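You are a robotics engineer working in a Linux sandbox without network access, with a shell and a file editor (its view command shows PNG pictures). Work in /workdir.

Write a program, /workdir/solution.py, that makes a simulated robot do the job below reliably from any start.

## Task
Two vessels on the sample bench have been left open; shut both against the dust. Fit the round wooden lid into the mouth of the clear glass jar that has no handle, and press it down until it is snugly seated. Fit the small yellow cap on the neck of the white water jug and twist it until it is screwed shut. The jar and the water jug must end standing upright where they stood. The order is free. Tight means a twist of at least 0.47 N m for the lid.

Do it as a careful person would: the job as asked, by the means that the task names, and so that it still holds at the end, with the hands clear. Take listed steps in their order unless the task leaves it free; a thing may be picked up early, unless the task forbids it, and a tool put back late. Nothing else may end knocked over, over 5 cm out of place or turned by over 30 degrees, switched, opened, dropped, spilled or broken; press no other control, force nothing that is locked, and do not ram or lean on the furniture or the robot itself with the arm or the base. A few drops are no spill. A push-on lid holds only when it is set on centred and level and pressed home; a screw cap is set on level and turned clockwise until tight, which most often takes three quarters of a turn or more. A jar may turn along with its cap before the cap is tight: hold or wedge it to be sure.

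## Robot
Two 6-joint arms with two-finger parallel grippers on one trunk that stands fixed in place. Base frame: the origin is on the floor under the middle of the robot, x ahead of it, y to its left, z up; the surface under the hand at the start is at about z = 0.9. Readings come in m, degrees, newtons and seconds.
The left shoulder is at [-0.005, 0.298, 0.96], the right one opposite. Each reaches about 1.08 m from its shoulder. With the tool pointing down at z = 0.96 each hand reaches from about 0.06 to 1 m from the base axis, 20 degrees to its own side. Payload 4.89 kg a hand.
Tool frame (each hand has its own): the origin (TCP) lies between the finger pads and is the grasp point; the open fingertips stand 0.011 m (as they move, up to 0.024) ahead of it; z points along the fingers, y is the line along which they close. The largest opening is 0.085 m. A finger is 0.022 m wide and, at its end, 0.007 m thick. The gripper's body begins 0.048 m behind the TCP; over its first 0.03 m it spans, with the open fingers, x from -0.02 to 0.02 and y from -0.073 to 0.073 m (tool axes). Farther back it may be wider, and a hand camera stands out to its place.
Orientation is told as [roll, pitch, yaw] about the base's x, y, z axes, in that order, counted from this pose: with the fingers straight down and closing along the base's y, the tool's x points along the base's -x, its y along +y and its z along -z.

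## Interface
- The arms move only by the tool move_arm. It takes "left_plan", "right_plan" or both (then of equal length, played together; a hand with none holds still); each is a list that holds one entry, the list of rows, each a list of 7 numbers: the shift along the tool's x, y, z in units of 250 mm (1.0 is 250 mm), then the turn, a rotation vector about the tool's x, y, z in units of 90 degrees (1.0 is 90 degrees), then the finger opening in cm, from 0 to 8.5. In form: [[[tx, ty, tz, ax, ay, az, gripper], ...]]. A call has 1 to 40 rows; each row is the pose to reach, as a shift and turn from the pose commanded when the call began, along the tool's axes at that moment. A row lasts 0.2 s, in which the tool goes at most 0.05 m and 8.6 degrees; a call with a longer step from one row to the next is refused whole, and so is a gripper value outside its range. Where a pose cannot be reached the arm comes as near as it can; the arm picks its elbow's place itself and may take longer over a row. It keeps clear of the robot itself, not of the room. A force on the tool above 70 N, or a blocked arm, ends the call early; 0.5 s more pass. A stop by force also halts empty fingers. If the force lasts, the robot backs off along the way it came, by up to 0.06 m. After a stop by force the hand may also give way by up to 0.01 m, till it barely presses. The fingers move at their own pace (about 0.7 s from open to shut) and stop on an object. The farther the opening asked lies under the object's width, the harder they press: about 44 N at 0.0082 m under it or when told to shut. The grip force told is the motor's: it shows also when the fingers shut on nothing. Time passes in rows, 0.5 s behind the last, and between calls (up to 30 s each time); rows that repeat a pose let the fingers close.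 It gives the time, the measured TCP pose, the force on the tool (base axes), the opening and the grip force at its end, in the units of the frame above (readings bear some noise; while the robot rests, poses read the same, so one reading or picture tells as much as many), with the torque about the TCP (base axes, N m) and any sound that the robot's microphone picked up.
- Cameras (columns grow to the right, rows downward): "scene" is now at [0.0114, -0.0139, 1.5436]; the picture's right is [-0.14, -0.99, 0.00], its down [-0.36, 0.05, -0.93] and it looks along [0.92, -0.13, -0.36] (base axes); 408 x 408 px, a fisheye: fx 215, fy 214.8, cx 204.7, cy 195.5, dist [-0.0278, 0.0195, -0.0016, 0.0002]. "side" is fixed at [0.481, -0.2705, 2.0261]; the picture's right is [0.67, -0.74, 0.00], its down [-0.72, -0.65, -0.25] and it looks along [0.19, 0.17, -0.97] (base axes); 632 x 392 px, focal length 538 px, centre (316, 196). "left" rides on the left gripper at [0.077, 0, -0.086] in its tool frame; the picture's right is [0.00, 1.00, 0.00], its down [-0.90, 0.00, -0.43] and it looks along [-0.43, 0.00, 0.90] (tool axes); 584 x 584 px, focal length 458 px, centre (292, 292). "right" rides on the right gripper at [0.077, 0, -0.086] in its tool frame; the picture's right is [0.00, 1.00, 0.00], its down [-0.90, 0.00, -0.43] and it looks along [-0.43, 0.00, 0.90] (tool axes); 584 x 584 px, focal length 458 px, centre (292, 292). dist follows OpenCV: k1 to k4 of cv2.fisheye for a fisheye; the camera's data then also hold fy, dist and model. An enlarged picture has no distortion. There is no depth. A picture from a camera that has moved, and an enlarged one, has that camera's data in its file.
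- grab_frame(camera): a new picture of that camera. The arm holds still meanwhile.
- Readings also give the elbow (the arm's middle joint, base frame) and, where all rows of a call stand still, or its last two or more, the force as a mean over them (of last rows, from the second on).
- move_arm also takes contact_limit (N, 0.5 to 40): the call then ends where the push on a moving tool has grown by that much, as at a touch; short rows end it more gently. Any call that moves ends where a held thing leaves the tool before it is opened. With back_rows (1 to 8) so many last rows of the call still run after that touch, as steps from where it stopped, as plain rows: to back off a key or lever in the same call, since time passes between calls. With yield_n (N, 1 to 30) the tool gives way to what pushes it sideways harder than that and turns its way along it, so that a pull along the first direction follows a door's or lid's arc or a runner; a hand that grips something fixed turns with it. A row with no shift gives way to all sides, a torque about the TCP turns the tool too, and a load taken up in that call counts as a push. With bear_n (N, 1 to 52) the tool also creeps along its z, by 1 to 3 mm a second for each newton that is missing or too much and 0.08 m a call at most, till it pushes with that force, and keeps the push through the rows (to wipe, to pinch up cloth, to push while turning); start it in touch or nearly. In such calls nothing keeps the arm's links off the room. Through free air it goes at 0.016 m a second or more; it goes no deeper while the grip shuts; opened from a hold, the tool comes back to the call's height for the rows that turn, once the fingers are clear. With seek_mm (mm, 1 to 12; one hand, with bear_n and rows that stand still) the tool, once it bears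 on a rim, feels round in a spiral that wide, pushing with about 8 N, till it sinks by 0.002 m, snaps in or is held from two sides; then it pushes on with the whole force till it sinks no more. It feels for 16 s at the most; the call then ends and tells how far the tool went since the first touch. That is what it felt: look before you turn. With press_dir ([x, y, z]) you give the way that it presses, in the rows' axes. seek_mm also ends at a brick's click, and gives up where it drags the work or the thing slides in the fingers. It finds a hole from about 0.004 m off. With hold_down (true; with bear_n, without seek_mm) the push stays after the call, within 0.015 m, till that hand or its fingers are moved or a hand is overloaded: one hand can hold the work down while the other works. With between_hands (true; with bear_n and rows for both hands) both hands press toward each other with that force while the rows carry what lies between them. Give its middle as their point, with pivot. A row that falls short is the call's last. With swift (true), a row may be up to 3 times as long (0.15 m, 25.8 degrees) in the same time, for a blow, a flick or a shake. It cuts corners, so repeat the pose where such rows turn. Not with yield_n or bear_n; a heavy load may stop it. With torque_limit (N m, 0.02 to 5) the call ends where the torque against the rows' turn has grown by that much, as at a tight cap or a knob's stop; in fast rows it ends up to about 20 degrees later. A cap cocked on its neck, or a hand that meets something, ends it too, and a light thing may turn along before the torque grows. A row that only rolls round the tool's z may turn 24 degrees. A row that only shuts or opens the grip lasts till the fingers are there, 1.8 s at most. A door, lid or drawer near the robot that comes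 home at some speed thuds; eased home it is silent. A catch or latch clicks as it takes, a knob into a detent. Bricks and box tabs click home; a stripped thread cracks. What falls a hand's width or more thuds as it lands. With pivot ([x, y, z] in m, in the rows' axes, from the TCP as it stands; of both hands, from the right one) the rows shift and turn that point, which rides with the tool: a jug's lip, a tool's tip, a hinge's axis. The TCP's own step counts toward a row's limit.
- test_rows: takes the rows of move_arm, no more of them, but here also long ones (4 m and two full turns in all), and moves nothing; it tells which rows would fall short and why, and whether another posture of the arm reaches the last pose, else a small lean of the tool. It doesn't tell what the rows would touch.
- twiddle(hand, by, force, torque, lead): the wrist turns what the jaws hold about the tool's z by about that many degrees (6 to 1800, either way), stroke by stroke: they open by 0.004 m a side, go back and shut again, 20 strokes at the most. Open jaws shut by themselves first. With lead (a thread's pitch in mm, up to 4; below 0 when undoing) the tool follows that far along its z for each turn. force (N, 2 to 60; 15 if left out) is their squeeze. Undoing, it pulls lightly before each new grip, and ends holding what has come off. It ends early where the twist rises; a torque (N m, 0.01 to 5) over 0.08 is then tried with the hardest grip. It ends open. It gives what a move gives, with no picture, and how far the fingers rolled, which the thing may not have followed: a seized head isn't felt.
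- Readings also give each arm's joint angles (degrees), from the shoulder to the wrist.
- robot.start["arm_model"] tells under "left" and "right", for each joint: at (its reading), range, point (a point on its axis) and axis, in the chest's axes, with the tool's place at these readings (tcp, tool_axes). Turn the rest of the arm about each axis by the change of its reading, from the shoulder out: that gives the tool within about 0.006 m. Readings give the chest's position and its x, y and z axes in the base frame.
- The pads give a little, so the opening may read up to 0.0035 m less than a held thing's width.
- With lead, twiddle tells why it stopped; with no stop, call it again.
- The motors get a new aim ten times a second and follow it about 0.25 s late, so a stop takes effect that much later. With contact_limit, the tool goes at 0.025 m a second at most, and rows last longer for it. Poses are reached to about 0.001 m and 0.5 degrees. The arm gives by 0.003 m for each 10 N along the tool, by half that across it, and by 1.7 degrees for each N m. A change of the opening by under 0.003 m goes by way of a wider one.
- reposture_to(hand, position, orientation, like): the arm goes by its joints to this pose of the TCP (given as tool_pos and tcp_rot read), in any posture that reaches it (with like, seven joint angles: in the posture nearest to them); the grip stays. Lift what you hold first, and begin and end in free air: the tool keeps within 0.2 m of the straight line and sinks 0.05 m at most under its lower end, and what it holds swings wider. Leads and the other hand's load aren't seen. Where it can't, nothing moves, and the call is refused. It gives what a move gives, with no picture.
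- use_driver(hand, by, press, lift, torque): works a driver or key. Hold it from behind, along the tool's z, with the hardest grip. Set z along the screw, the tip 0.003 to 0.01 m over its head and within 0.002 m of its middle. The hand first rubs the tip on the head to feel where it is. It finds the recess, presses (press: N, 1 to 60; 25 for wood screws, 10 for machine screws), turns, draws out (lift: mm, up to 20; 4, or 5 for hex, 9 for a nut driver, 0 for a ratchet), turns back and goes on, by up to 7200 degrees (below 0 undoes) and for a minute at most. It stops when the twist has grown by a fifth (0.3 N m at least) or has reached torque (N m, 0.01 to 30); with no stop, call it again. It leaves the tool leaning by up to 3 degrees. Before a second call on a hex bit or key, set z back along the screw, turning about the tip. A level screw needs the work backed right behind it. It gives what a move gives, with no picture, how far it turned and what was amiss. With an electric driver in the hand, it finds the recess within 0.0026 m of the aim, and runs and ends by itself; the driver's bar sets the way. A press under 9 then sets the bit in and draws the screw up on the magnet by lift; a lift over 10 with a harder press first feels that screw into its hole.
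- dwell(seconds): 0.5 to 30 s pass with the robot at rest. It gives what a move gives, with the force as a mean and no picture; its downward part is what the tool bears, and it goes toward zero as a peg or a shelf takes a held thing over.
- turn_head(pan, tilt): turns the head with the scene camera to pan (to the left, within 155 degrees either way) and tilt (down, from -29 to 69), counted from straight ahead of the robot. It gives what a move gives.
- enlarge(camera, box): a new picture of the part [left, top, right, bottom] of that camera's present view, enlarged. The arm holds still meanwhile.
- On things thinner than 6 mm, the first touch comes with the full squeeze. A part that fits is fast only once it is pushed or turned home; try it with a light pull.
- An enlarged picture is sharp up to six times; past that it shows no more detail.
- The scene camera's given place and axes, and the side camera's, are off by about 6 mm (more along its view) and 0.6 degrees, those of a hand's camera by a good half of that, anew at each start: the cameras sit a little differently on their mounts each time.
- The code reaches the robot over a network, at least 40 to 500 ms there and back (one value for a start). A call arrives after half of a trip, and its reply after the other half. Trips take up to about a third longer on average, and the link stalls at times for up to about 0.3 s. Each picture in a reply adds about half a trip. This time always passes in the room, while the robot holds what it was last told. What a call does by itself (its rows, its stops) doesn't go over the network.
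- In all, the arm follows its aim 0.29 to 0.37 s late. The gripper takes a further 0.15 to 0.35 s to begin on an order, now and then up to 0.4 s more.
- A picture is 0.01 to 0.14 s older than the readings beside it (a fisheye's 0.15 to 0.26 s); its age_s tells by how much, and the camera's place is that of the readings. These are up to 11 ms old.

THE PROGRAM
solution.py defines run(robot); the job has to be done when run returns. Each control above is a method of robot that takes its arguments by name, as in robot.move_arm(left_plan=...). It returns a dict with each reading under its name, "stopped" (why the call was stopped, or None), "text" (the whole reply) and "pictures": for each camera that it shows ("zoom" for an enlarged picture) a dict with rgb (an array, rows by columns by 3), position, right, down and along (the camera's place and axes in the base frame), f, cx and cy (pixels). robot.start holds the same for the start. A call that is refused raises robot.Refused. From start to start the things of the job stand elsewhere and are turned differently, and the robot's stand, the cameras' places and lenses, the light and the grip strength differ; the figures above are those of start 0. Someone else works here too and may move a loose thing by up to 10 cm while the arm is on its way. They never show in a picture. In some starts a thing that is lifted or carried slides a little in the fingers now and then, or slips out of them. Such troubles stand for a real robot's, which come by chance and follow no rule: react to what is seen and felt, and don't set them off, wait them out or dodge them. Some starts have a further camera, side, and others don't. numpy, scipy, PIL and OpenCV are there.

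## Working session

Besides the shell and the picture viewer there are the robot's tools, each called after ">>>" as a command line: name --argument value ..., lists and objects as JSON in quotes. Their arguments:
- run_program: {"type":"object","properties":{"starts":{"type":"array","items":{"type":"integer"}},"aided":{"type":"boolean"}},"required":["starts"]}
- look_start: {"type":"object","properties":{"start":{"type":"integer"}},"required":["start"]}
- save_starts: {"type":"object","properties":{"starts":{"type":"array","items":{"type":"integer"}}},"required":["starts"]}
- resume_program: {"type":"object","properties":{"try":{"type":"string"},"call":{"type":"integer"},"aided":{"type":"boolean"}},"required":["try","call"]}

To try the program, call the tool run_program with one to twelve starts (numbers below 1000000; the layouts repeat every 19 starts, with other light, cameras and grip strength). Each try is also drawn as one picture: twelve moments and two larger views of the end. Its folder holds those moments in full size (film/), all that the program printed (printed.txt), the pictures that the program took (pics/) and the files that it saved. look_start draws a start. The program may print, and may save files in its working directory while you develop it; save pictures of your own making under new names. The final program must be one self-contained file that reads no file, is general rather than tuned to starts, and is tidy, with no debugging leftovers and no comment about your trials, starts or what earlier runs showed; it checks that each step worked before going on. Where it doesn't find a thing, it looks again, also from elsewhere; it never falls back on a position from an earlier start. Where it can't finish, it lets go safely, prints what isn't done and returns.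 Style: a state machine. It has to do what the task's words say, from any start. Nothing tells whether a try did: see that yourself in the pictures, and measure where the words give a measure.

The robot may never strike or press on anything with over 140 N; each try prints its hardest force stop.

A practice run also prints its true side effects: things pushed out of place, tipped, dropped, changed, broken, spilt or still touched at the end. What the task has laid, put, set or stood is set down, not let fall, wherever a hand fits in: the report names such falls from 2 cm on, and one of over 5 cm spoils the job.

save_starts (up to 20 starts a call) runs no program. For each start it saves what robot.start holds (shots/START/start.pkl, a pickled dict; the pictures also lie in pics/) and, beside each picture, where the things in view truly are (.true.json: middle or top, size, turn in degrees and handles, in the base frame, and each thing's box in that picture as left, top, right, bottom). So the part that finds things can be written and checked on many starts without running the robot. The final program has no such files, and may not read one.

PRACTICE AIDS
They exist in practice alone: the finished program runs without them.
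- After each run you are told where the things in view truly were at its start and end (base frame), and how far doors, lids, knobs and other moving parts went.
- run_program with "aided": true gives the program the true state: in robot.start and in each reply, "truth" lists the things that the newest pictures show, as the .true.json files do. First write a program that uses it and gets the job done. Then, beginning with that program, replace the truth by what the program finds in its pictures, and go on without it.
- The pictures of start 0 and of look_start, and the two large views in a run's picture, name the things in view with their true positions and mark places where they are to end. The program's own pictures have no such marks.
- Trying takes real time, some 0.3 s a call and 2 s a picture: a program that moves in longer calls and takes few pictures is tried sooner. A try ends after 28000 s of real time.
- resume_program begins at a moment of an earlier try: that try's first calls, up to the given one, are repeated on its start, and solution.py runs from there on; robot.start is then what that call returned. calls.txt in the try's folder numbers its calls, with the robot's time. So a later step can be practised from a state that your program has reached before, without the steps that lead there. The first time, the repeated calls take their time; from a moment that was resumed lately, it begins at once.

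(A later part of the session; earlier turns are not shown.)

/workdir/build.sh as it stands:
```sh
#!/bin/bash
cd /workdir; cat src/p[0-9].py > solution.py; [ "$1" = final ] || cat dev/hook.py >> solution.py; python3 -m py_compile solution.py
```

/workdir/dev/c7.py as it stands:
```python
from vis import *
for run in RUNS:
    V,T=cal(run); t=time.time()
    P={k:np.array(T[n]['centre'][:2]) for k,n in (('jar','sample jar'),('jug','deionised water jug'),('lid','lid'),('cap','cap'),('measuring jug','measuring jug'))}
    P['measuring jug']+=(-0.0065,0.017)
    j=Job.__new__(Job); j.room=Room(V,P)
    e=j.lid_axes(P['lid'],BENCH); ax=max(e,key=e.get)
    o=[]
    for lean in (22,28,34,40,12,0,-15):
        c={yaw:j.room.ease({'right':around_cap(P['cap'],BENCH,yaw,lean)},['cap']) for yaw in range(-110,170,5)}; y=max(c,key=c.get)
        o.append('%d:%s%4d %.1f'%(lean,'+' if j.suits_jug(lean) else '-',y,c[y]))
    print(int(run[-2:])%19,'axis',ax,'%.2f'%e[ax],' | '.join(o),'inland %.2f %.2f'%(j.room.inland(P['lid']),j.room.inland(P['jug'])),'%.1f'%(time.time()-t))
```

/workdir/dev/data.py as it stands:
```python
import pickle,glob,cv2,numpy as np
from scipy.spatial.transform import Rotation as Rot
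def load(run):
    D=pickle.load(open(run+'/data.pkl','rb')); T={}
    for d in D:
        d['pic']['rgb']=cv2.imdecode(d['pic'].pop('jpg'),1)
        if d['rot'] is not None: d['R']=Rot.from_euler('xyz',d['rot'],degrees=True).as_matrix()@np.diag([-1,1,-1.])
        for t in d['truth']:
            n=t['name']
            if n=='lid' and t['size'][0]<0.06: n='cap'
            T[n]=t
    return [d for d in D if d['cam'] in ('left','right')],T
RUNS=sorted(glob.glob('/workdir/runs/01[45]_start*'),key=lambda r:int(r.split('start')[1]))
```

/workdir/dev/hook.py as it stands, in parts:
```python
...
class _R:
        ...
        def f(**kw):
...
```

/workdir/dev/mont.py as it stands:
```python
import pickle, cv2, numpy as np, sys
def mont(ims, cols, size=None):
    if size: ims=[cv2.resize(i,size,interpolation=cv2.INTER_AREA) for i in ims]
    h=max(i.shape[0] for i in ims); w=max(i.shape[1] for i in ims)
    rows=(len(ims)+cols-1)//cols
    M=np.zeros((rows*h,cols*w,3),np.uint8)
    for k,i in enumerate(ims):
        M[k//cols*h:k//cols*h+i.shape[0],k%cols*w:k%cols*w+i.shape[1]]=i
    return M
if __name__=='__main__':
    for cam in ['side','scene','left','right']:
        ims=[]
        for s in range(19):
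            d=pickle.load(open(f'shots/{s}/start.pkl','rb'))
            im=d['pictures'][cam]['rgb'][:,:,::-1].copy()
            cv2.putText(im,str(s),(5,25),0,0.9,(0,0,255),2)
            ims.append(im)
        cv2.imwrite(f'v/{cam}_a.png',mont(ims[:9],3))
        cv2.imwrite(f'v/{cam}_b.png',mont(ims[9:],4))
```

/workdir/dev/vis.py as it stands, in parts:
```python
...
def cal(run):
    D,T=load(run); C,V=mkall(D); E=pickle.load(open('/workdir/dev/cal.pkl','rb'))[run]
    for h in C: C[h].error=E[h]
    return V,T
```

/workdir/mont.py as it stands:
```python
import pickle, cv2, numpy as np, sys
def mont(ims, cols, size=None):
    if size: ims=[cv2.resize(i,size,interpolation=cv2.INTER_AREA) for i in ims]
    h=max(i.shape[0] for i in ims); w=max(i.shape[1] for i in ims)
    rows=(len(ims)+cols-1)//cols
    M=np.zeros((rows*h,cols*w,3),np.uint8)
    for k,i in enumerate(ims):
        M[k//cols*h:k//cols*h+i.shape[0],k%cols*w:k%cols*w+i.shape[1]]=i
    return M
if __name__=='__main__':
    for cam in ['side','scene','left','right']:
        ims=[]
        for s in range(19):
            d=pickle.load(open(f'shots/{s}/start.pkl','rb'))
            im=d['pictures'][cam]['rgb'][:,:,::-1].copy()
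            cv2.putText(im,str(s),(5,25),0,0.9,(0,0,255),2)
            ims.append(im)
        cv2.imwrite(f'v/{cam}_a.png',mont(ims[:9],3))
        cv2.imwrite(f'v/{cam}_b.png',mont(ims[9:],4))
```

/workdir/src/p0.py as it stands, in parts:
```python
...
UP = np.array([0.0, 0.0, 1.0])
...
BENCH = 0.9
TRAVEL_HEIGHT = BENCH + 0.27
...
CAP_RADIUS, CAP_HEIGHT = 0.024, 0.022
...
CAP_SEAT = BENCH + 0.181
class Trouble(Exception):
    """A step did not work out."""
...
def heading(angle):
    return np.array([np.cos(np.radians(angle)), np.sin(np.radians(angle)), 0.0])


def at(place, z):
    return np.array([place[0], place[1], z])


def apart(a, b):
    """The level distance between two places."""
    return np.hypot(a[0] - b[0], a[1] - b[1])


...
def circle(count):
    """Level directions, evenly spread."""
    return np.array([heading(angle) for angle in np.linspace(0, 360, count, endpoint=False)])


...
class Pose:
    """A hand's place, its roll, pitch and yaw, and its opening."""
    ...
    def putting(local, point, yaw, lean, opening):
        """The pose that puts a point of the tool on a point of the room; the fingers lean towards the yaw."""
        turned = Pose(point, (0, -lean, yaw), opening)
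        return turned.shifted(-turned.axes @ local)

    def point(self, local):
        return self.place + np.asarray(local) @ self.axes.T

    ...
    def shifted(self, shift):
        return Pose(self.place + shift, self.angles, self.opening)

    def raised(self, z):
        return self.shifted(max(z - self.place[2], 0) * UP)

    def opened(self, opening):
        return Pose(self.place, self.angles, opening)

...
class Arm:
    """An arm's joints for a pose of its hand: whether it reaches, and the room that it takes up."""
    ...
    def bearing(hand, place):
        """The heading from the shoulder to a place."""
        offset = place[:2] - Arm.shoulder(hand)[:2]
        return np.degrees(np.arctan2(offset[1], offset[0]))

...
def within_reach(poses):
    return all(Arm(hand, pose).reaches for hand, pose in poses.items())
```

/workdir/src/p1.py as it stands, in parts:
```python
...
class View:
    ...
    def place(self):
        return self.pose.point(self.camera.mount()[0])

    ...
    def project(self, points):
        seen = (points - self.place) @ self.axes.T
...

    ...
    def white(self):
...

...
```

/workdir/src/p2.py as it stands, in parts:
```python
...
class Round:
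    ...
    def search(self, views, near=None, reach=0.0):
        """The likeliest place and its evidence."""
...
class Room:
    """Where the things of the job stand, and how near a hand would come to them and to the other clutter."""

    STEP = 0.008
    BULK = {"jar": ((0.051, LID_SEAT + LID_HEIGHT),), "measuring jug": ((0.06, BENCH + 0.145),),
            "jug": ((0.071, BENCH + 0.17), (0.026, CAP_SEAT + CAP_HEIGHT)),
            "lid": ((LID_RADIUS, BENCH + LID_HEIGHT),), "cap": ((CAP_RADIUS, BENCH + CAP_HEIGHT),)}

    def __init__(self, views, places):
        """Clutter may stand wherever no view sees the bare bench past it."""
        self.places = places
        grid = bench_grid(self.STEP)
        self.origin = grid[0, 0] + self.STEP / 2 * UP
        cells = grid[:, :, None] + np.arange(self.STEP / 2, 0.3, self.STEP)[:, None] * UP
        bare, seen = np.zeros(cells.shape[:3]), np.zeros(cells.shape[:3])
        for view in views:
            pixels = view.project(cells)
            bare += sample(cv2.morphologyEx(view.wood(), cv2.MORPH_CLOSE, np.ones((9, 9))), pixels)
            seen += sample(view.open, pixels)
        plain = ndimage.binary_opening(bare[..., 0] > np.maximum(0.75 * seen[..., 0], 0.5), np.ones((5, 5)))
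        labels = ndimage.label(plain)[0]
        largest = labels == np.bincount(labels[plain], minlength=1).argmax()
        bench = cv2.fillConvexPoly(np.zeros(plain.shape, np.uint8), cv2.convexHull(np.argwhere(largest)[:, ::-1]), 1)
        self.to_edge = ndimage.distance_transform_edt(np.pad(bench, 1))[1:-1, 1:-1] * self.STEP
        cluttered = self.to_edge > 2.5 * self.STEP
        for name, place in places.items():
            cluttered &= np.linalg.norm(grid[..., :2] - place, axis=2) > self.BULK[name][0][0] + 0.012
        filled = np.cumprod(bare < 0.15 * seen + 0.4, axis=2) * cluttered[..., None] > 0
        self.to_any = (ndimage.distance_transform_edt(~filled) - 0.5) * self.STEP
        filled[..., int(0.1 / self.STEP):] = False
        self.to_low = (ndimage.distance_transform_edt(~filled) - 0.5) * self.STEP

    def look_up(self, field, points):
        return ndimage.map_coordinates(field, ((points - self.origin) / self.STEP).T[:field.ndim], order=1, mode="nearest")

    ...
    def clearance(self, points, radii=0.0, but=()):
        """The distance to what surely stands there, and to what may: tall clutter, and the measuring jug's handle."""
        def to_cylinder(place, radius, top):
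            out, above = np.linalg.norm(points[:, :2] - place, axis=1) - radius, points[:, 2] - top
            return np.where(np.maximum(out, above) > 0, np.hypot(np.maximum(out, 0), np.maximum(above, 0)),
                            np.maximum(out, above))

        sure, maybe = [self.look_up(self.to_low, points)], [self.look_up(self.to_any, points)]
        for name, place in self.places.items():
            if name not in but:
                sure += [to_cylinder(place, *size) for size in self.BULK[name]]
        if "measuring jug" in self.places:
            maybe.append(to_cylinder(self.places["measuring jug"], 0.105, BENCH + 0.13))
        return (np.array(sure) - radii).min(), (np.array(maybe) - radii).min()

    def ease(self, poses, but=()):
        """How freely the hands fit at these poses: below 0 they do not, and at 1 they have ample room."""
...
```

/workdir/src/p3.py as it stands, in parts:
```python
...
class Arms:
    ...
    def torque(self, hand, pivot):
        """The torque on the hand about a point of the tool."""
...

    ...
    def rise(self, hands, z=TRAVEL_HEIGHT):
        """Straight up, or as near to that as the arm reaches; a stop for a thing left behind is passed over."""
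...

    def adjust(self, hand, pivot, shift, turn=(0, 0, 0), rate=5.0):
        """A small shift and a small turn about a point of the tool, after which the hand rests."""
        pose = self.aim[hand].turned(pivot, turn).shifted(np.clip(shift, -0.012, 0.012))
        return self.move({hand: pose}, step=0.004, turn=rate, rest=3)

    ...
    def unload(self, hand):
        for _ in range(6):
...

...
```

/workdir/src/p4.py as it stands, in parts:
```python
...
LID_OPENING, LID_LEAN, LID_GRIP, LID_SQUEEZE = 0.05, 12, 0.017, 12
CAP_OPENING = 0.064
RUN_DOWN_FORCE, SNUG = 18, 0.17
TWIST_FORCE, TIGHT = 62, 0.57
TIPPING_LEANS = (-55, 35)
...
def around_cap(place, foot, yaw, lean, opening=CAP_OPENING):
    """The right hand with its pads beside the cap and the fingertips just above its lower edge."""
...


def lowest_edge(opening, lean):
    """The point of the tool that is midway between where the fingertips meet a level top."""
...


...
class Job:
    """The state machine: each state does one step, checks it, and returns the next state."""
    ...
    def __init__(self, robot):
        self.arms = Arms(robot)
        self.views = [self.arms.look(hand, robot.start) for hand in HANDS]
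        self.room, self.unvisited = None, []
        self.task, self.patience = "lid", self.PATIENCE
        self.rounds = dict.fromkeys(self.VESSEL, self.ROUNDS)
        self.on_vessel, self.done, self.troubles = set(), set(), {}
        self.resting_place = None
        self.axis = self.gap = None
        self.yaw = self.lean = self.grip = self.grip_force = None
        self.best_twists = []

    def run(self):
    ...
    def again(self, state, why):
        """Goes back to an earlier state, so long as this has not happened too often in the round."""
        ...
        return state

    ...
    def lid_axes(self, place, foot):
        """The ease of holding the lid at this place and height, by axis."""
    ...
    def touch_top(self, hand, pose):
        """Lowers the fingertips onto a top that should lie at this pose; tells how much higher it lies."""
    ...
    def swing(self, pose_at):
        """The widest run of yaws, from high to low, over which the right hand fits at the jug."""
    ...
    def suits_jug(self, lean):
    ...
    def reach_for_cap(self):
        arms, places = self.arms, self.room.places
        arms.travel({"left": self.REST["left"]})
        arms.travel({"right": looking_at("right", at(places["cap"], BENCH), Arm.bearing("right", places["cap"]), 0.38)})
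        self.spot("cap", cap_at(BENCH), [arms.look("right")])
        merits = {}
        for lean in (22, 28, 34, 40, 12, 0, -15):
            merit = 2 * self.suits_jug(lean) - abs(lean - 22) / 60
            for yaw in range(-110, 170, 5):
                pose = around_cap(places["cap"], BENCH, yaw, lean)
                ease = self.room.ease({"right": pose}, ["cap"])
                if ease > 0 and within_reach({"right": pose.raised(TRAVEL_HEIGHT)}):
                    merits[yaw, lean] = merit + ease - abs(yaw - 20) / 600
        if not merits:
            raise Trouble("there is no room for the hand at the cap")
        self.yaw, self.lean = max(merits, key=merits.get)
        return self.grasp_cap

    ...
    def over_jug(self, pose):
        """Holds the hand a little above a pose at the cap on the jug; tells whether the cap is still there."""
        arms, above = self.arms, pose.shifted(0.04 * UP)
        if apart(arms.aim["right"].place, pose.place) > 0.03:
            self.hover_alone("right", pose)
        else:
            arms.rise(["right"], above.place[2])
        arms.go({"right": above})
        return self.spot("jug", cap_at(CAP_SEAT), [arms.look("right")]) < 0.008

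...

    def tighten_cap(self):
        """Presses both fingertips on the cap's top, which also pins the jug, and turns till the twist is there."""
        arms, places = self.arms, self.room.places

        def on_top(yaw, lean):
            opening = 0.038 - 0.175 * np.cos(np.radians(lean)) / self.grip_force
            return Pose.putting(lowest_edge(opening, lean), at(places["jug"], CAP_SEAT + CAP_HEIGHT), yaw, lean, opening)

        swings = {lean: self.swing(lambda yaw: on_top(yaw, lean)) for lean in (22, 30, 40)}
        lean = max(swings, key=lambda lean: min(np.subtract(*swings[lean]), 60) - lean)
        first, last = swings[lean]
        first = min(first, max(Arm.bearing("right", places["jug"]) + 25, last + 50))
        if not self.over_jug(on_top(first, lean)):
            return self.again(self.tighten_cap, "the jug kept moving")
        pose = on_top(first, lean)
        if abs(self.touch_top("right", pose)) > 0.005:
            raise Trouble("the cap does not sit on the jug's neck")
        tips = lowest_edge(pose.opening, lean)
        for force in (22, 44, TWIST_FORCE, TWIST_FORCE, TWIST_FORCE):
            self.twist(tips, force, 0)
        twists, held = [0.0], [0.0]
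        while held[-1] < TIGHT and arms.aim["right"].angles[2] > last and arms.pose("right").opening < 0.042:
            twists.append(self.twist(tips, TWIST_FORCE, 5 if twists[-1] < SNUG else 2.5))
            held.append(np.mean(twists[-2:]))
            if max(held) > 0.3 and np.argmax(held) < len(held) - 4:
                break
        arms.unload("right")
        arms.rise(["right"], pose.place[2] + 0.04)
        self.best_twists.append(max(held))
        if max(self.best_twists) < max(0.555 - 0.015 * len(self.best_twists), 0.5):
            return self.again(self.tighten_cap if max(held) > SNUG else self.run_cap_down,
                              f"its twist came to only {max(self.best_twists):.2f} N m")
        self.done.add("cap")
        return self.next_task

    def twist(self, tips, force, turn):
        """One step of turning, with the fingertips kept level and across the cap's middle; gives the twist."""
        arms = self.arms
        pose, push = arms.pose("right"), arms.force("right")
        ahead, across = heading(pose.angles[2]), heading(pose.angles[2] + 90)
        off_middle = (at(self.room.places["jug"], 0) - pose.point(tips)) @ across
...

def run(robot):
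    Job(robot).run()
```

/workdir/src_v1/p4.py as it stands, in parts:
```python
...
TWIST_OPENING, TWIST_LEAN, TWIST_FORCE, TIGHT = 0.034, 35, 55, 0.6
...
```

```bash
cd /workdir && for r in 033_start57 035_start57 036_start2; do echo $r; python3 - <<EOF
import re
cur=None;out=[]
for l in open('runs/$r/log.txt'):
    if l.startswith('=='): cur=[l.strip(),[]]; out.append(cur); continue
    m=re.search(r'F \[(.*?)\].* w (\S+) (\S+) d',l)
    F=[float(x) for x in m.group(1).split()]
    if F[2]>55: cur[1].append('%.1f/%.0f(%+.0f)'%(float(m.group(2))*1000,float(m.group(3)),F[1]))
for a,b in out:
    if ' -6 ' not in a: print(a,*b[:8])
EOF
done; grep -h "w0.04[67]" runs/017_start2/log.txt | head -2 | cut -c1-140; for r in runs/01[45]_*; do echo -n "$(grep -h -o 'w0.04[678][0-9]* g[0-9.]*' $r/log.txt 2>/dev/null| head -1) "; done
```

```text
033_start57
== 22 0 0 0.038 0 0.6 35.5/12(+1) 36.9/13(+1) 37.7/16(+1) 37.1/14(+1) 37.5/14(+0) 37.2/14(+1) 37.7/14(+0)
== 22 -3 0 0.038 0.0002 0 36.0/12(+2) 36.9/14(+3) 36.9/14(+3) 37.1/14(+4) 37.1/15(+3) 37.7/14(+2) 36.1/15(-1)
== 22 -3 0 0.038 0 0.6 35.4/12(+1) 35.7/13(+1) 35.7/13(+2) 35.7/12(+1) 36.4/13(+1) 36.4/13(-3) 36.4/13(-4)
== 22 0 0 0.034 0 0.6 31.3/9(-0) 31.6/10(+2) 32.2/10(+3) 32.3/11(+3) 32.9/12(+3) 32.4/12(+2) 33.4/13(+3)
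== 10 0 0 0.038 0 0.6 37.3/15(+3) 37.9/16(+3) 38.4/17(+3) 38.9/17(+4) 38.9/17(+2) 38.9/18(+2) 38.9/19(+3)
== 0 0 0 0.038 0 0.6 35.9/13(-1) 36.2/15(-3) 36.2/14(-4) 36.2/15(-7) 36.9/15(-8) 36.6/15(-10) 36.8/15(-12)
== 35 0 0 0.038 0 0.6 36.3/10(-0) 36.8/10(+0) 36.8/11(+4) 36.4/10(+0) 36.9/10(+0) 36.5/10(-2) 36.5/9(-4)
== 50 0 0 0.038 0 0.6 35.7/5(-2) 35.7/6(-2) 38.4/12(-1) 36.7/8(+0) 37.1/9(-0) 36.8/9(+0) 37.1/9(-1)
== 50 0 0 0.038 0.0002 0 37.0/7(+0) 37.0/7(+1) 37.9/10(+3) 37.0/9(+6) 37.0/8(+3) 37.7/9(+2) 37.7/9(+2)
035_start57
== 10 5 0 0 0.038 36.4/14(+3) 37.3/15(+3) 37.3/16(+2) 37.3/16(+2) 37.3/16(+1) 37.8/17(+1) 38.6/18(+1)
== 10 5 -1.5 1.5 0.038 35.9/14(+4) 36.3/14(+2) 37.3/16(+3) 39.5/18(+3) 39.5/18(+4)
== 10 5 1.5 -1.5 0.038 36.6/14(+2) 37.7/16(+0) 38.5/17(+2) 38.8/19(+1) 39.6/19(-2)
== 22 5 0 0 0.038 36.2/12(+1) 36.2/13(+1) 36.5/14(+2) 38.2/16(+2) 39.3/16(+0)
== 22 5 -1.5 1.5 0.038 36.2/12(+0) 36.9/14(+2) 36.9/13(+1) 37.6/14(-2) 38.4/16(-4)
== 22 5 1.5 -1.5 0.038 36.4/12(-1) 36.9/12(-2) 37.6/14(-0) 37.9/14(-3) 38.5/16(-5) 38.8/16(-9)
036_start2
== 10 5 0 0 0.038 35.9/13(+1) 36.4/14(+1) 36.9/15(+1) 36.4/15(+1) 36.9/15(-0) 36.6/14(+0) 37.0/15(+0) 37.0/14(-2)
== 10 5 -1.5 1.5 0.038 35.2/13(+1) 36.5/15(+1) 36.5/14(-0) 36.5/15(-1) 36.0/14(+0) 36.5/13(+1) 36.8/15(-0) 36.6/15(+1)
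== 10 5 1.5 -1.5 0.038 39.3/18(+7) 40.8/21(+9) 89.1/3(+5) 89.1/2(+5) 89.1/2(+6)
== 10 5 -1.5 -1.5 0.038 36.6/14(+1) 38.0/15(+2) 38.0/16(+1) 38.0/17(+1) 38.0/17(+1) 38.0/16(+2) 38.0/16(+1) 38.0/16(+1)
== 22 5 -1 0 0.038 37.0/14(+2) 37.0/14(+2) 37.0/14(-2) 37.0/14(-2) 37.0/14(-2) 37.0/14(-2) 37.0/15(-2)
== 34 5 -1 0 0.038 36.3/9(+1) 36.6/10(+2) 37.2/12(+1) 37.5/13(+3) 36.8/12(-0) 36.8/12(-0) 36.8/12(-0) 36.8/12(+0)
  #150 t315 R [0.5346, -0.146, 0.9263] [-0.1, -20.0, -45.1] F[-0.4, 0.1, -0.1] T[0.02, 0.05, -0.01] w0.0472 g27.0 
  #151 t317 R [0.5355, -0.1452, 1.1698] [-0.2, -19.9, -45.1] F[0.7, -0.2, -0.9] T[0.03, 0.03, 0.02] w0.0472 g26.9 
                   
```

```bash
cd /workdir && python3 - <<'EOF'
s=open('src/p4.py').read()
i=s.index('    def tighten_cap(self):'); j=s.index('def run(robot):')
s=s[:i]+'''    def tighten_cap(self):
        """Presses both fingertips on the cap's top, which also pins the jug, and turns till the twist is there."""
        arms, places = self.arms, self.room.places

        def on_top(yaw, lean):
            opening = TWIST_OPENING - 0.165 * np.cos(np.radians(lean)) / self.grip_force
            return Pose.putting(lowest_edge(opening, lean), at(places["jug"], CAP_SEAT + CAP_HEIGHT), yaw, lean, opening)

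        swings = {lean: self.swing(lambda yaw: on_top(yaw, lean)) for lean in (20, 30, 40)}
        lean = max(swings, key=lambda lean: min(np.subtract(*swings[lean]), 60) - lean)
        first, last = swings[lean]
        first = min(first, max(Arm.bearing("right", places["jug"]) + 25, last + 50))
        if not self.over_jug(on_top(first, lean)):
            return self.again(self.tighten_cap, "the jug kept moving")
        pose = on_top(first, lean)
        if abs(self.touch_top("right", pose)) > 0.006:
            raise Trouble("the cap does not sit on the jug's neck")
        tips = lowest_edge(pose.opening, lean)
        middle = arms.pose("right").point(tips)
        for force in (25, 48, TWIST_FORCE, TWIST_FORCE):
            self.twist(tips, middle, force, 0)
        twists = [0.0]
        while arms.aim["right"].angles[2] > last and arms.pose("right").opening < TWIST_OPENING + 0.0045:
            twists.append(self.twist(tips, middle, TWIST_FORCE, 5))
            if twists[-1] > TIGHT + 0.07 or max(twists) > max(twists[-1], 0.4):
                break
        arms.unload("right")
        arms.rise(["right"], pose.place[2] + 0.04)
        self.best_twists.append(max(twists))
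        if max(self.best_twists) < max(TIGHT - 0.015 * (len(self.best_twists) - 1), 0.5):
            return self.again(self.tighten_cap if max(twists) > SNUG else self.run_cap_down,
                              f"its twist came to only {max(self.best_twists):.2f} N m")
        self.done.add("cap")
        return self.next_task

    def twist(self, tips, middle, force, turn):
        """One step of pressing and turning, with the fingertips kept level and across the cap; gives the twist."""
        arms = self.arms
        pose = arms.pose("right")
        across = heading(pose.angles[2] + 90)
        shift = ((arms.force("right") - force * UP) * (0.0002, 0.0002, 0.0005)
                 + 0.6 * ((middle - pose.point(tips)) @ across) * across)
        if arms.adjust("right", tips, shift, (-0.7 * pose.angles[0], 0, -turn), rate=3, rest=0 if turn else 2):
            raise Trouble("the hand was stopped while it pressed on the cap")
        return arms.torque("right", tips)[2]


'''+s[j:]
s=s.replace("TWIST_FORCE, TIGHT = 62, 0.57","TWIST_FORCE, TWIST_OPENING, TIGHT = 62, 0.036, 0.55")
s=s.replace("arms, above = self.arms, pose.shifted(0.04 * UP)","arms, above = self.arms, pose.shifted(0.04 * UP).opened(CAP_OPENING)")
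s=s.replace("self.yaw = self.lean = self.grip = self.grip_force = None\n        self.best_twists = []","self.yaw = self.lean = self.grip = None\n        self.grip_force, self.best_twists = 35.0, []")
open('src/p4.py','w').write(s)
s=open('src/p3.py').read()
s=s.replace('''turn=(0, 0, 0), rate=5.0):
        """A small shift and a small turn about a point of the tool, after which the hand rests."""''','''turn=(0, 0, 0), rate=5.0, rest=3):
        """A small shift and a small turn about a point of the tool."""''').replace("step=0.004, turn=rate, rest=3)","step=0.004, turn=rate, rest=rest)")
open('src/p3.py','w').write(s)
EOF
./build.sh; cat dev/vis.py; cd dev && timeout 500 python3 c7.py 2>&1 | cut -c1-170
```

```text
import glob
exec(''.join(open(f).read() for f in sorted(glob.glob('/workdir/src/p[0-9].py'))))
from data import load,RUNS
from mont import mont
import time,sys
np.set_printoptions(precision=2,suppress=True,linewidth=160)
import pickle
def mkall(D):
    C={}; V=[]
    for d in D:
        pose=Pose(d['pos'],d['rot'],d['w'])
        if d['cam'] not in C: C[d['cam']]=Camera(d['pic'],pose)
        v=View(C[d['cam']],pose,d['pic']['rgb']); v.rgb=d['pic']['rgb']; v.hand=d['cam']; v.tag=d['cam'][0]+d['tag']; V.append(v)
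    return C,V
def cal(run):
    D,T=load(run); C,V=mkall(D); E=pickle.load(open('/workdir/dev/cal.pkl','rb'))[run]
    for h in C: C[h].error=E[h]
    return V,T
0 axis 10.0 0.96 22:+-110 1.0 | 28:+ -85 1.0 | 34:+ -80 1.0 | 40:+ -75 1.0 | 12:+-110 1.0 | 0:--110 1.0 | -15:--110 1.0 inland 0.16 0.20 0.9
1 axis 10.0 0.95 22:+ 165 1.0 | 28:+ 165 1.0 | 34:+  15 1.0 | 40:+  15 1.0 | 12:-  35 1.0 | 0:- -25 1.0 | -15:- -20 1.0 inland 0.16 0.23 0.7
2 axis 10.0 0.95 22:+ -45 0.9 | 28:+ -20 0.8 | 34:+ -20 0.8 | 40:+ -20 0.9 | 12:- -40 0.8 | 0:- -35 0.7 | -15:-  55 0.8 inland 0.16 0.24 0.7
3 axis -5.0 0.72 22:+  25 -0.1 | 28:+  25 -0.1 | 34:+  25 -0.1 | 40:+  25 -0.0 | 12:+  65 -0.1 | 0:+  30 -0.6 | -15:+ -50 -0.6 inland 0.16 0.15 0.9
4 axis 17.5 0.34 22:+-110 1.0 | 28:+-110 1.0 | 34:+-110 1.0 | 40:+-110 1.0 | 12:+-110 1.0 | 0:+-110 1.0 | -15:--110 1.0 inland 0.16 0.32 0.8
5 axis 2.5 0.21 22:+-110 1.0 | 28:+-110 1.0 | 34:+-110 1.0 | 40:+ -55 1.0 | 12:+-110 1.0 | 0:+ -75 0.9 | -15:- 155 1.0 inland 0.16 0.27 0.8
6 axis 7.5 0.89 22:+-110 1.0 | 28:+ -75 1.0 | 34:+ -70 1.0 | 40:+ -60 1.0 | 12:+-110 1.0 | 0:+-110 1.0 | -15:--110 1.0 inland 0.16 0.28 0.8
7 axis 167.5 1.00 22:+ -60 1.0 | 28:+ -60 1.0 | 34:+ -55 1.0 | 40:+ -50 1.0 | 12:+ -65 1.0 | 0:+ -55 1.0 | -15:+ 110 1.0 inland 0.16 0.28 0.8
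8 axis 10.0 0.70 22:-   0 0.5 | 28:+  -5 0.6 | 34:+  -5 0.7 | 40:+ -10 0.8 | 12:-   0 0.4 | 0:-  55 0.4 | -15:- 165 0.2 inland 0.16 0.16 0.7
9 axis 10.0 1.00 22:+-110 1.0 | 28:+ -10 1.0 | 34:+  -5 1.0 | 40:+  -5 1.0 | 12:+-110 1.0 | 0:+-110 1.0 | -15:+-110 1.0 inland 0.16 0.28 0.8
10 axis 7.5 0.33 22:+-110 1.0 | 28:+-110 1.0 | 34:+-110 1.0 | 40:+-110 1.0 | 12:+-110 1.0 | 0:+ -80 1.0 | -15:+ 155 1.0 inland 0.15 0.33 0.8
11 axis 10.0 0.70 22:+-110 1.0 | 28:+ -60 1.0 | 34:+ -55 1.0 | 40:+ -50 1.0 | 12:+-110 1.0 | 0:--110 1.0 | -15:--110 1.0 inland 0.15 0.18 0.7
12 axis 167.5 1.00 22:+ -75 1.0 | 28:+ -70 1.0 | 34:+ -70 1.0 | 40:+ -65 1.0 | 12:+-105 1.0 | 0:+-110 1.0 | -15:+-110 1.0 inland 0.16 0.32 0.9
13 axis 10.0 1.00 22:+ -95 0.8 | 28:+-110 1.0 | 34:+ -85 0.9 | 40:+ -80 0.7 | 12:+ -95 -0.1 | 0:+ -55 -0.9 | -15:+ 130 -0.7 inland 0.15 0.11 0.8
14 axis 7.5 0.88 22:+-110 1.0 | 28:+-110 1.0 | 34:+-110 1.0 | 40:+ -35 1.0 | 12:--110 1.0 | 0:--110 1.0 | -15:--110 1.0 inland 0.16 0.15 0.7
15 axis 10.0 0.99 22:+ -55 1.0 | 28:+ -55 1.0 | 34:+ -50 1.0 | 40:+ -45 1.0 | 12:+ -60 1.0 | 0:--110 1.0 | -15:--110 1.0 inland 0.16 0.22 0.8
16 axis 10.0 1.00 22:+ -75 1.0 | 28:+ -75 1.0 | 34:+ -70 1.0 | 40:+ -65 1.0 | 12:+ -80 1.0 | 0:--110 1.0 | -15:--110 1.0 inland 0.16 0.22 0.7
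17 axis 10.0 1.00 22:+ -80 1.0 | 28:+ -80 1.0 | 34:+ -75 1.0 | 40:+ -70 1.0 | 12:+-110 1.0 | 0:+ -75 0.9 | -15:- 155 1.0 inland 0.16 0.24 0.8
18 axis 12.5 0.86 22:+ -50 1.0 | 28:+ -45 1.0 | 34:+ -40 1.0 | 40:+ -40 1.0 | 12:+ -40 1.0 | 0:+ -35 0.9 | -15:- 155 0.9 inland 0.16 0.23 0.8
```

```bash
cd /workdir && python3 - <<'EOF'
s=open('src/p2.py').read()
old=s[s.index("        filled = np.cumprod(bare"):s.index("    def look_up(")]
new='''        filled = np.cumprod(bare < 0.15 * seen + 0.4, axis=2) > 0
        self.to_filled = self.distances(filled)
        filled &= cluttered[..., None]
        self.to_any = self.distances(filled)
        filled[..., int(0.1 / self.STEP):] = False
        self.to_low = self.distances(filled)

    def distances(self, filled):
        return (ndimage.distance_transform_edt(~filled) - 0.5) * self.STEP

'''
s=s.replace(old,new)
s=s.replace("        self.places = places\n","        self.places, self.first_places = places, dict(places)\n")
old=s[s.index("        for name, place in self.places.items():\n            if name not in but"):s.index('        if "measuring jug" in self.places')]
new='''        for name, place in self.places.items():
            if name not in but:
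                bulk = np.min([to_cylinder(place, *size) for size in self.BULK[name]], axis=0)
                if name == "jug" and apart(place, self.first_places[name]) < 0.005:
                    maybe.append(bulk)
                    bulk = np.maximum(bulk, self.look_up(self.to_filled, points))
                sure.append(bulk)
'''
s=s.replace(old,new)
open('src/p2.py','w').write(s)
EOF
cat > dev/c10.py <<'EOF'
from vis import *
tiles=[]
for run in RUNS:
    if int(run[-2:])%19 not in (3,8,13,4,5,10): continue
    V,T=cal(run)
    P={k:np.array(T[n]['centre'][:2]) for k,n in (('jar','sample jar'),('jug','deionised water jug'),('lid','lid'),('cap','cap'),('measuring jug','measuring jug'))}
    P['measuring jug']+=(-0.0065,0.017)
    j=Job.__new__(Job); j.room=r=Room(V,P)
    e=j.lid_axes(P['lid'],BENCH); ax=max(e,key=e.get); o=[]
    for lean in (22,28,34,40,46):
        c={yaw:j.room.ease({'right':around_cap(P['cap'],BENCH,yaw,lean)},['cap']) for yaw in range(-110,170,5)}; y=max(c,key=c.get)
        o.append('%d:%s%4d %.2f'%(lean,'+' if j.suits_jug(lean) else '-',y,c[y]))
    print(int(run[-2:])%19,'axis',ax,'%.2f'%e[ax],' | '.join(o))
    row=[]
    for z in (0.02,0.08,0.14):
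        xs,ys=np.meshgrid(np.linspace(0.1,-0.1,200),np.linspace(0.1,-0.1,200),indexing='ij'); pts=np.column_stack([xs.ravel()+P['jug'][0],ys.ravel()+P['jug'][1],np.full(xs.size,BENCH+z)])
        d=r.look_up(r.to_filled,pts).reshape(200,200); im=np.dstack([np.where(d<0,90,255)]*3).astype(np.uint8)
        cv2.circle(im,(100,100),71,(255,0,0)); yaw=T['deionised water jug']['yaw']
        c=np.array([a*0.06*heading(yaw)+b*0.0425*heading(yaw+90) for a,b in((1,1),(1,-1),(-1,-1),(-1,1))]); cv2.polylines(im,[np.int32(100-c[:,[1,0]]*1000)],True,(0,0,255)); row.append(im)
    tiles.append(np.vstack(row))
cv2.imwrite('/workdir/v/a.png',np.hstack(tiles))
EOF
cd dev && python3 c10.py
```

```text
3 axis -5.0 0.72 22:+ -95 0.40 | 28:+-105 0.41 | 34:+-110 0.38 | 40:+-110 0.35 | 46:+ -25 0.25
4 axis 17.5 0.34 22:+-110 1.00 | 28:+-110 1.00 | 34:+-110 1.00 | 40:+-110 1.00 | 46:+-110 1.00
5 axis 2.5 0.21 22:+-110 1.00 | 28:+-110 1.00 | 34:+-110 1.00 | 40:+ -55 1.00 | 46:+ -55 1.00
8 axis 10.0 0.70 22:-   0 0.53 | 28:+  -5 0.63 | 34:+  -5 0.71 | 40:+ -10 0.75 | 46:+ -10 0.78
10 axis 7.5 0.33 22:+-110 1.00 | 28:+-110 1.00 | 34:+-110 1.00 | 40:+-110 1.00 | 46:+-110 1.00
13 axis 10.0 1.00 22:+-105 1.00 | 28:+-110 1.00 | 34:+ -85 0.89 | 40:+ -80 0.68 | 46:+ -75 0.61
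```

View /workdir/v/a.png

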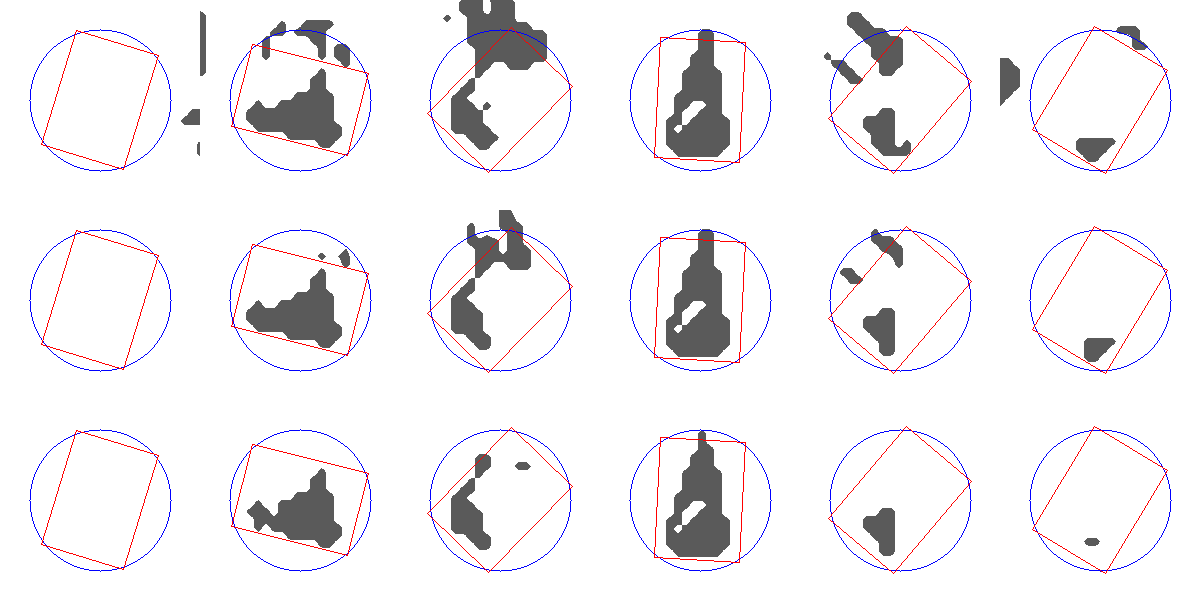

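```bash
cd /workdir && python3 - <<'EOF'
s=open('src/p2.py').read()
old=s[s.index("        filled = np.cumprod(bare"):s.index("    def look_up(")]
new='''        filled = np.cumprod(bare < 0.15 * seen + 0.4, axis=2) * cluttered[..., None] > 0
        self.to_any = (ndimage.distance_transform_edt(~filled) - 0.5) * self.STEP
        filled[..., int(0.1 / self.STEP):] = False
        self.to_low = (ndimage.distance_transform_edt(~filled) - 0.5) * self.STEP

'''
s=s.replace(old,new)
s=s.replace("        self.places, self.first_places = places, dict(places)\n","        self.places = places\n")
old=s[s.index("                bulk = np.min("):s.index('        if "measuring jug" in self.places')]
s=s.replace(old,"                sure += [to_cylinder(place, *size) for size in self.BULK[name]]\n")
open('src/p2.py','w').write(s)
EOF
cat dev/data.py; cat > dev/c10.py <<'EOF'
from vis import *
tiles=[]
for run in RUNS:
    if int(run[-2:])%19 not in (3,8,13,4): continue
    V,T=cal(run); t=T['deionised water jug']; c=np.array(t['centre'][:2]); yaw=t['yaw']; print([v.tag for v in V],t['size'])
    V=sorted(V,key=lambda v:np.linalg.norm(v.project(at(c,1.03))-292))[:3]; row=[]
    for v in V:
        im=v.rgb.copy(); w=np.uint8(np.dstack([v.white()*255]*3))
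        for z in (0.9,1.05):
            P=np.array([at(c,z)+a*0.06*heading(yaw)+b*0.0425*heading(yaw+90) for a,b in((1,1),(1,-1),(-1,-1),(-1,1))])
            for i in (im,w): cv2.polylines(i,[np.int32(v.project(P))],True,(255,0,0))
        m=v.project(at(c,1.0)); s=0.13*458/np.linalg.norm(v.place-at(c,1.0))
        row+=[cv2.resize(cv2.getRectSubPix(i,(int(2*s),int(2*s)),tuple(map(float,m))),(220,220)) for i in (im,w)]
    tiles.append(np.hstack(row))
cv2.imwrite('/workdir/v/a.png',np.vstack(tiles)[...,::-1])
EOF
cd dev && python3 c10.py
```

```text
import pickle,glob,cv2,numpy as np
from scipy.spatial.transform import Rotation as Rot
def load(run):
    D=pickle.load(open(run+'/data.pkl','rb')); T={}
    for d in D:
        d['pic']['rgb']=cv2.imdecode(d['pic'].pop('jpg'),1)
        if d['rot'] is not None: d['R']=Rot.from_euler('xyz',d['rot'],degrees=True).as_matrix()@np.diag([-1,1,-1.])
        for t in d['truth']:
            n=t['name']
            if n=='lid' and t['size'][0]<0.06: n='cap'
            T[n]=t
    return [d for d in D if d['cam'] in ('left','right')],T
RUNS=sorted(glob.glob('/workdir/runs/01[45]_start*'),key=lambda r:int(r.split('start')[1]))
['r0', 'l0', 'l1', 'r1', 'l2', 'r2', 'l3', 'r3'] [0.12, 0.085, 0.198]
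['r0', 'l0', 'l1', 'r1', 'l2', 'r2', 'l3', 'r3'] [0.12, 0.085, 0.198]
['r0', 'l0', 'l1', 'r1', 'l2', 'r2', 'l3', 'r3'] [0.12, 0.085, 0.198]
['r0', 'l0', 'l1', 'r1', 'l2', 'r2', 'l3', 'r3'] [0.12, 0.085, 0.198]
```

View /workdir/v/a.png

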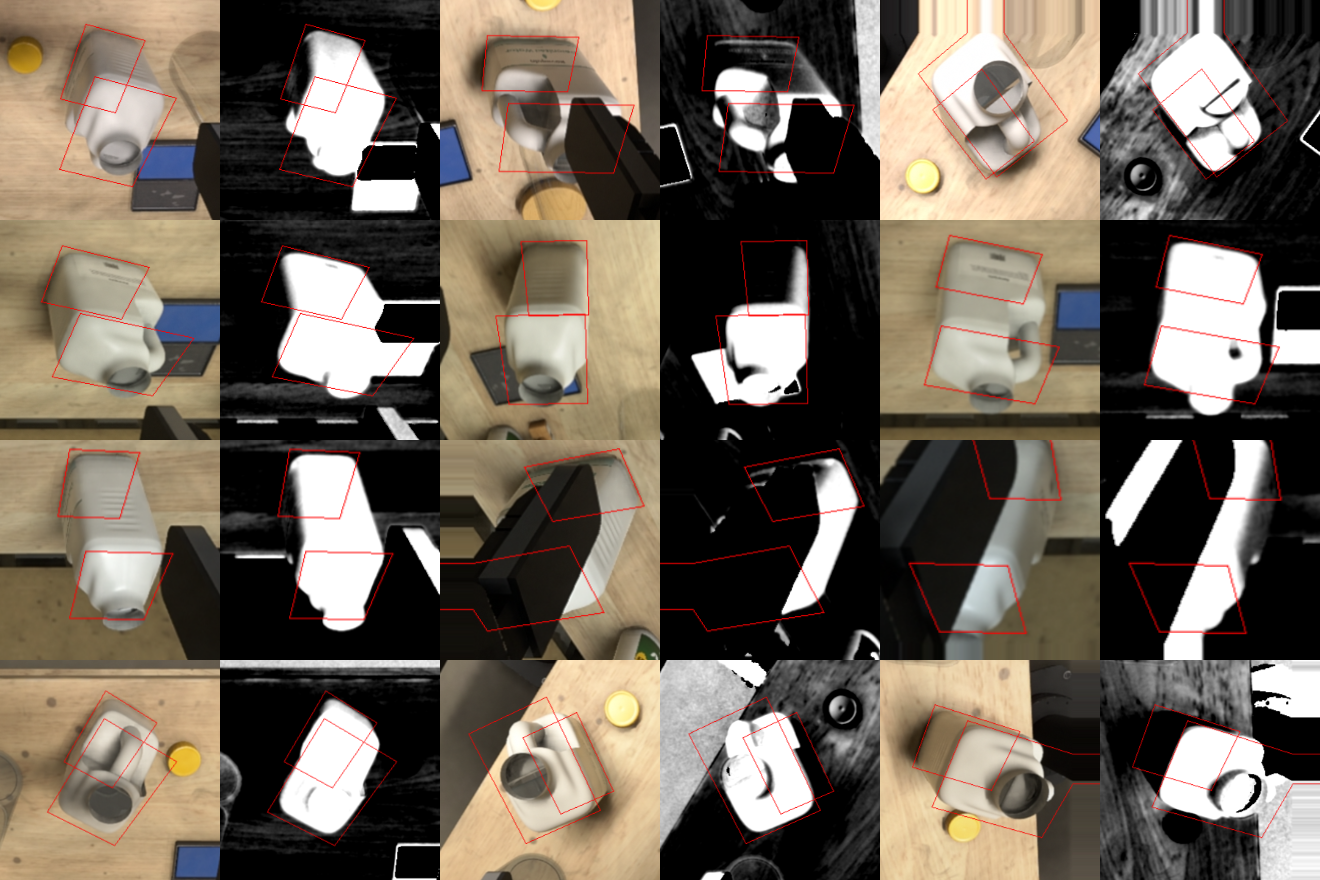

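```bash
cd /workdir && python3 - <<'EOF'
s=open('src/p2.py').read()
s=s.replace('"measuring jug": ((0.06, BENCH + 0.145),),','"measuring jug": ((0.066, BENCH + 0.145),),').replace('"jug": ((0.071, BENCH + 0.17)','"jug": ((0.058, BENCH + 0.17)')
open('src/p2.py','w').write(s)
s=open('src/p4.py').read()
s=s.replace("CAP_OPENING = 0.064","CAP_OPENING = 0.062")
s=s.replace("merit = 2 * self.suits_jug(lean) - abs(lean - 22) / 60","merit = 0.9 * self.suits_jug(lean) - abs(lean - 22) / 80")
s=s.replace("""                if ease > 0 and within_reach({"right": pose.raised(TRAVEL_HEIGHT)}):
                    merits""","""                if ease > -0.3 and within_reach({"right": pose.raised(TRAVEL_HEIGHT)}):
                    merits""")
s=s.replace("merit + ease - abs(yaw - 20) / 600","merit + ease - abs(yaw - 20) / 1000")
open('src/p4.py','w').write(s)
EOF
cd dev && python3 c7.py | cut -c1-150 | awk '$1==3||$1==4||$1==5||$1==8||$1==10||$1==13||$1==2||$1==11||$1==1'
```

```text
1 axis 10.0 0.95 22:+ 165 1.0 | 28:+ 165 1.0 | 34:+  15 1.0 | 40:+  15 1.0 | 12:-  35 1.0 | 0:- -25 1.0 | -15:- -20 1.0 inland 0.16 0.23 0.7
2 axis 10.0 0.95 22:+ -45 0.9 | 28:+ -20 0.8 | 34:+ -20 0.8 | 40:+ -20 0.9 | 12:- -35 0.8 | 0:- -35 0.7 | -15:-  55 0.8 inland 0.16 0.24 0.8
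3 axis -5.0 0.72 22:+  10 -0.1 | 28:+  10 -0.0 | 34:+  10 0.0 | 40:+   5 0.1 | 12:+  20 -0.2 | 0:+ -60 -0.2 | -15:+ -35 -0.4 inland 0.16 0.15 0.9
4 axis 17.5 0.34 22:+-110 1.0 | 28:+-110 1.0 | 34:+-110 1.0 | 40:+-110 1.0 | 12:+-110 1.0 | 0:+-110 1.0 | -15:--110 1.0 inland 0.16 0.32 0.9
5 axis 2.5 0.21 22:+-110 1.0 | 28:+-110 1.0 | 34:+-110 1.0 | 40:+ -55 1.0 | 12:+-110 1.0 | 0:+ -75 0.9 | -15:- 155 1.0 inland 0.16 0.27 0.9
8 axis 10.0 0.70 22:-  -5 0.4 | 28:+ -10 0.5 | 34:+ -10 0.6 | 40:+ -10 0.8 | 12:-  -5 0.3 | 0:-  55 0.4 | -15:- 165 0.2 inland 0.16 0.16 0.9
10 axis 7.5 0.33 22:+-110 1.0 | 28:+-110 1.0 | 34:+-110 1.0 | 40:+-110 1.0 | 12:+-110 1.0 | 0:+ -80 1.0 | -15:+ 155 1.0 inland 0.15 0.33 0.8
11 axis 10.0 0.70 22:+-110 1.0 | 28:+ -60 1.0 | 34:+ -55 1.0 | 40:+ -50 1.0 | 12:+-110 1.0 | 0:--110 1.0 | -15:--110 1.0 inland 0.15 0.18 0.8
13 axis 10.0 1.00 22:+-110 1.0 | 28:+-110 1.0 | 34:+ -85 1.0 | 40:+ -75 1.0 | 12:+ -95 0.6 | 0:+ -55 -0.3 | -15:+ 130 -0.0 inland 0.15 0.11 0.8
```

```bash
cd /workdir && ./build.sh
```

```text
(no output)
```

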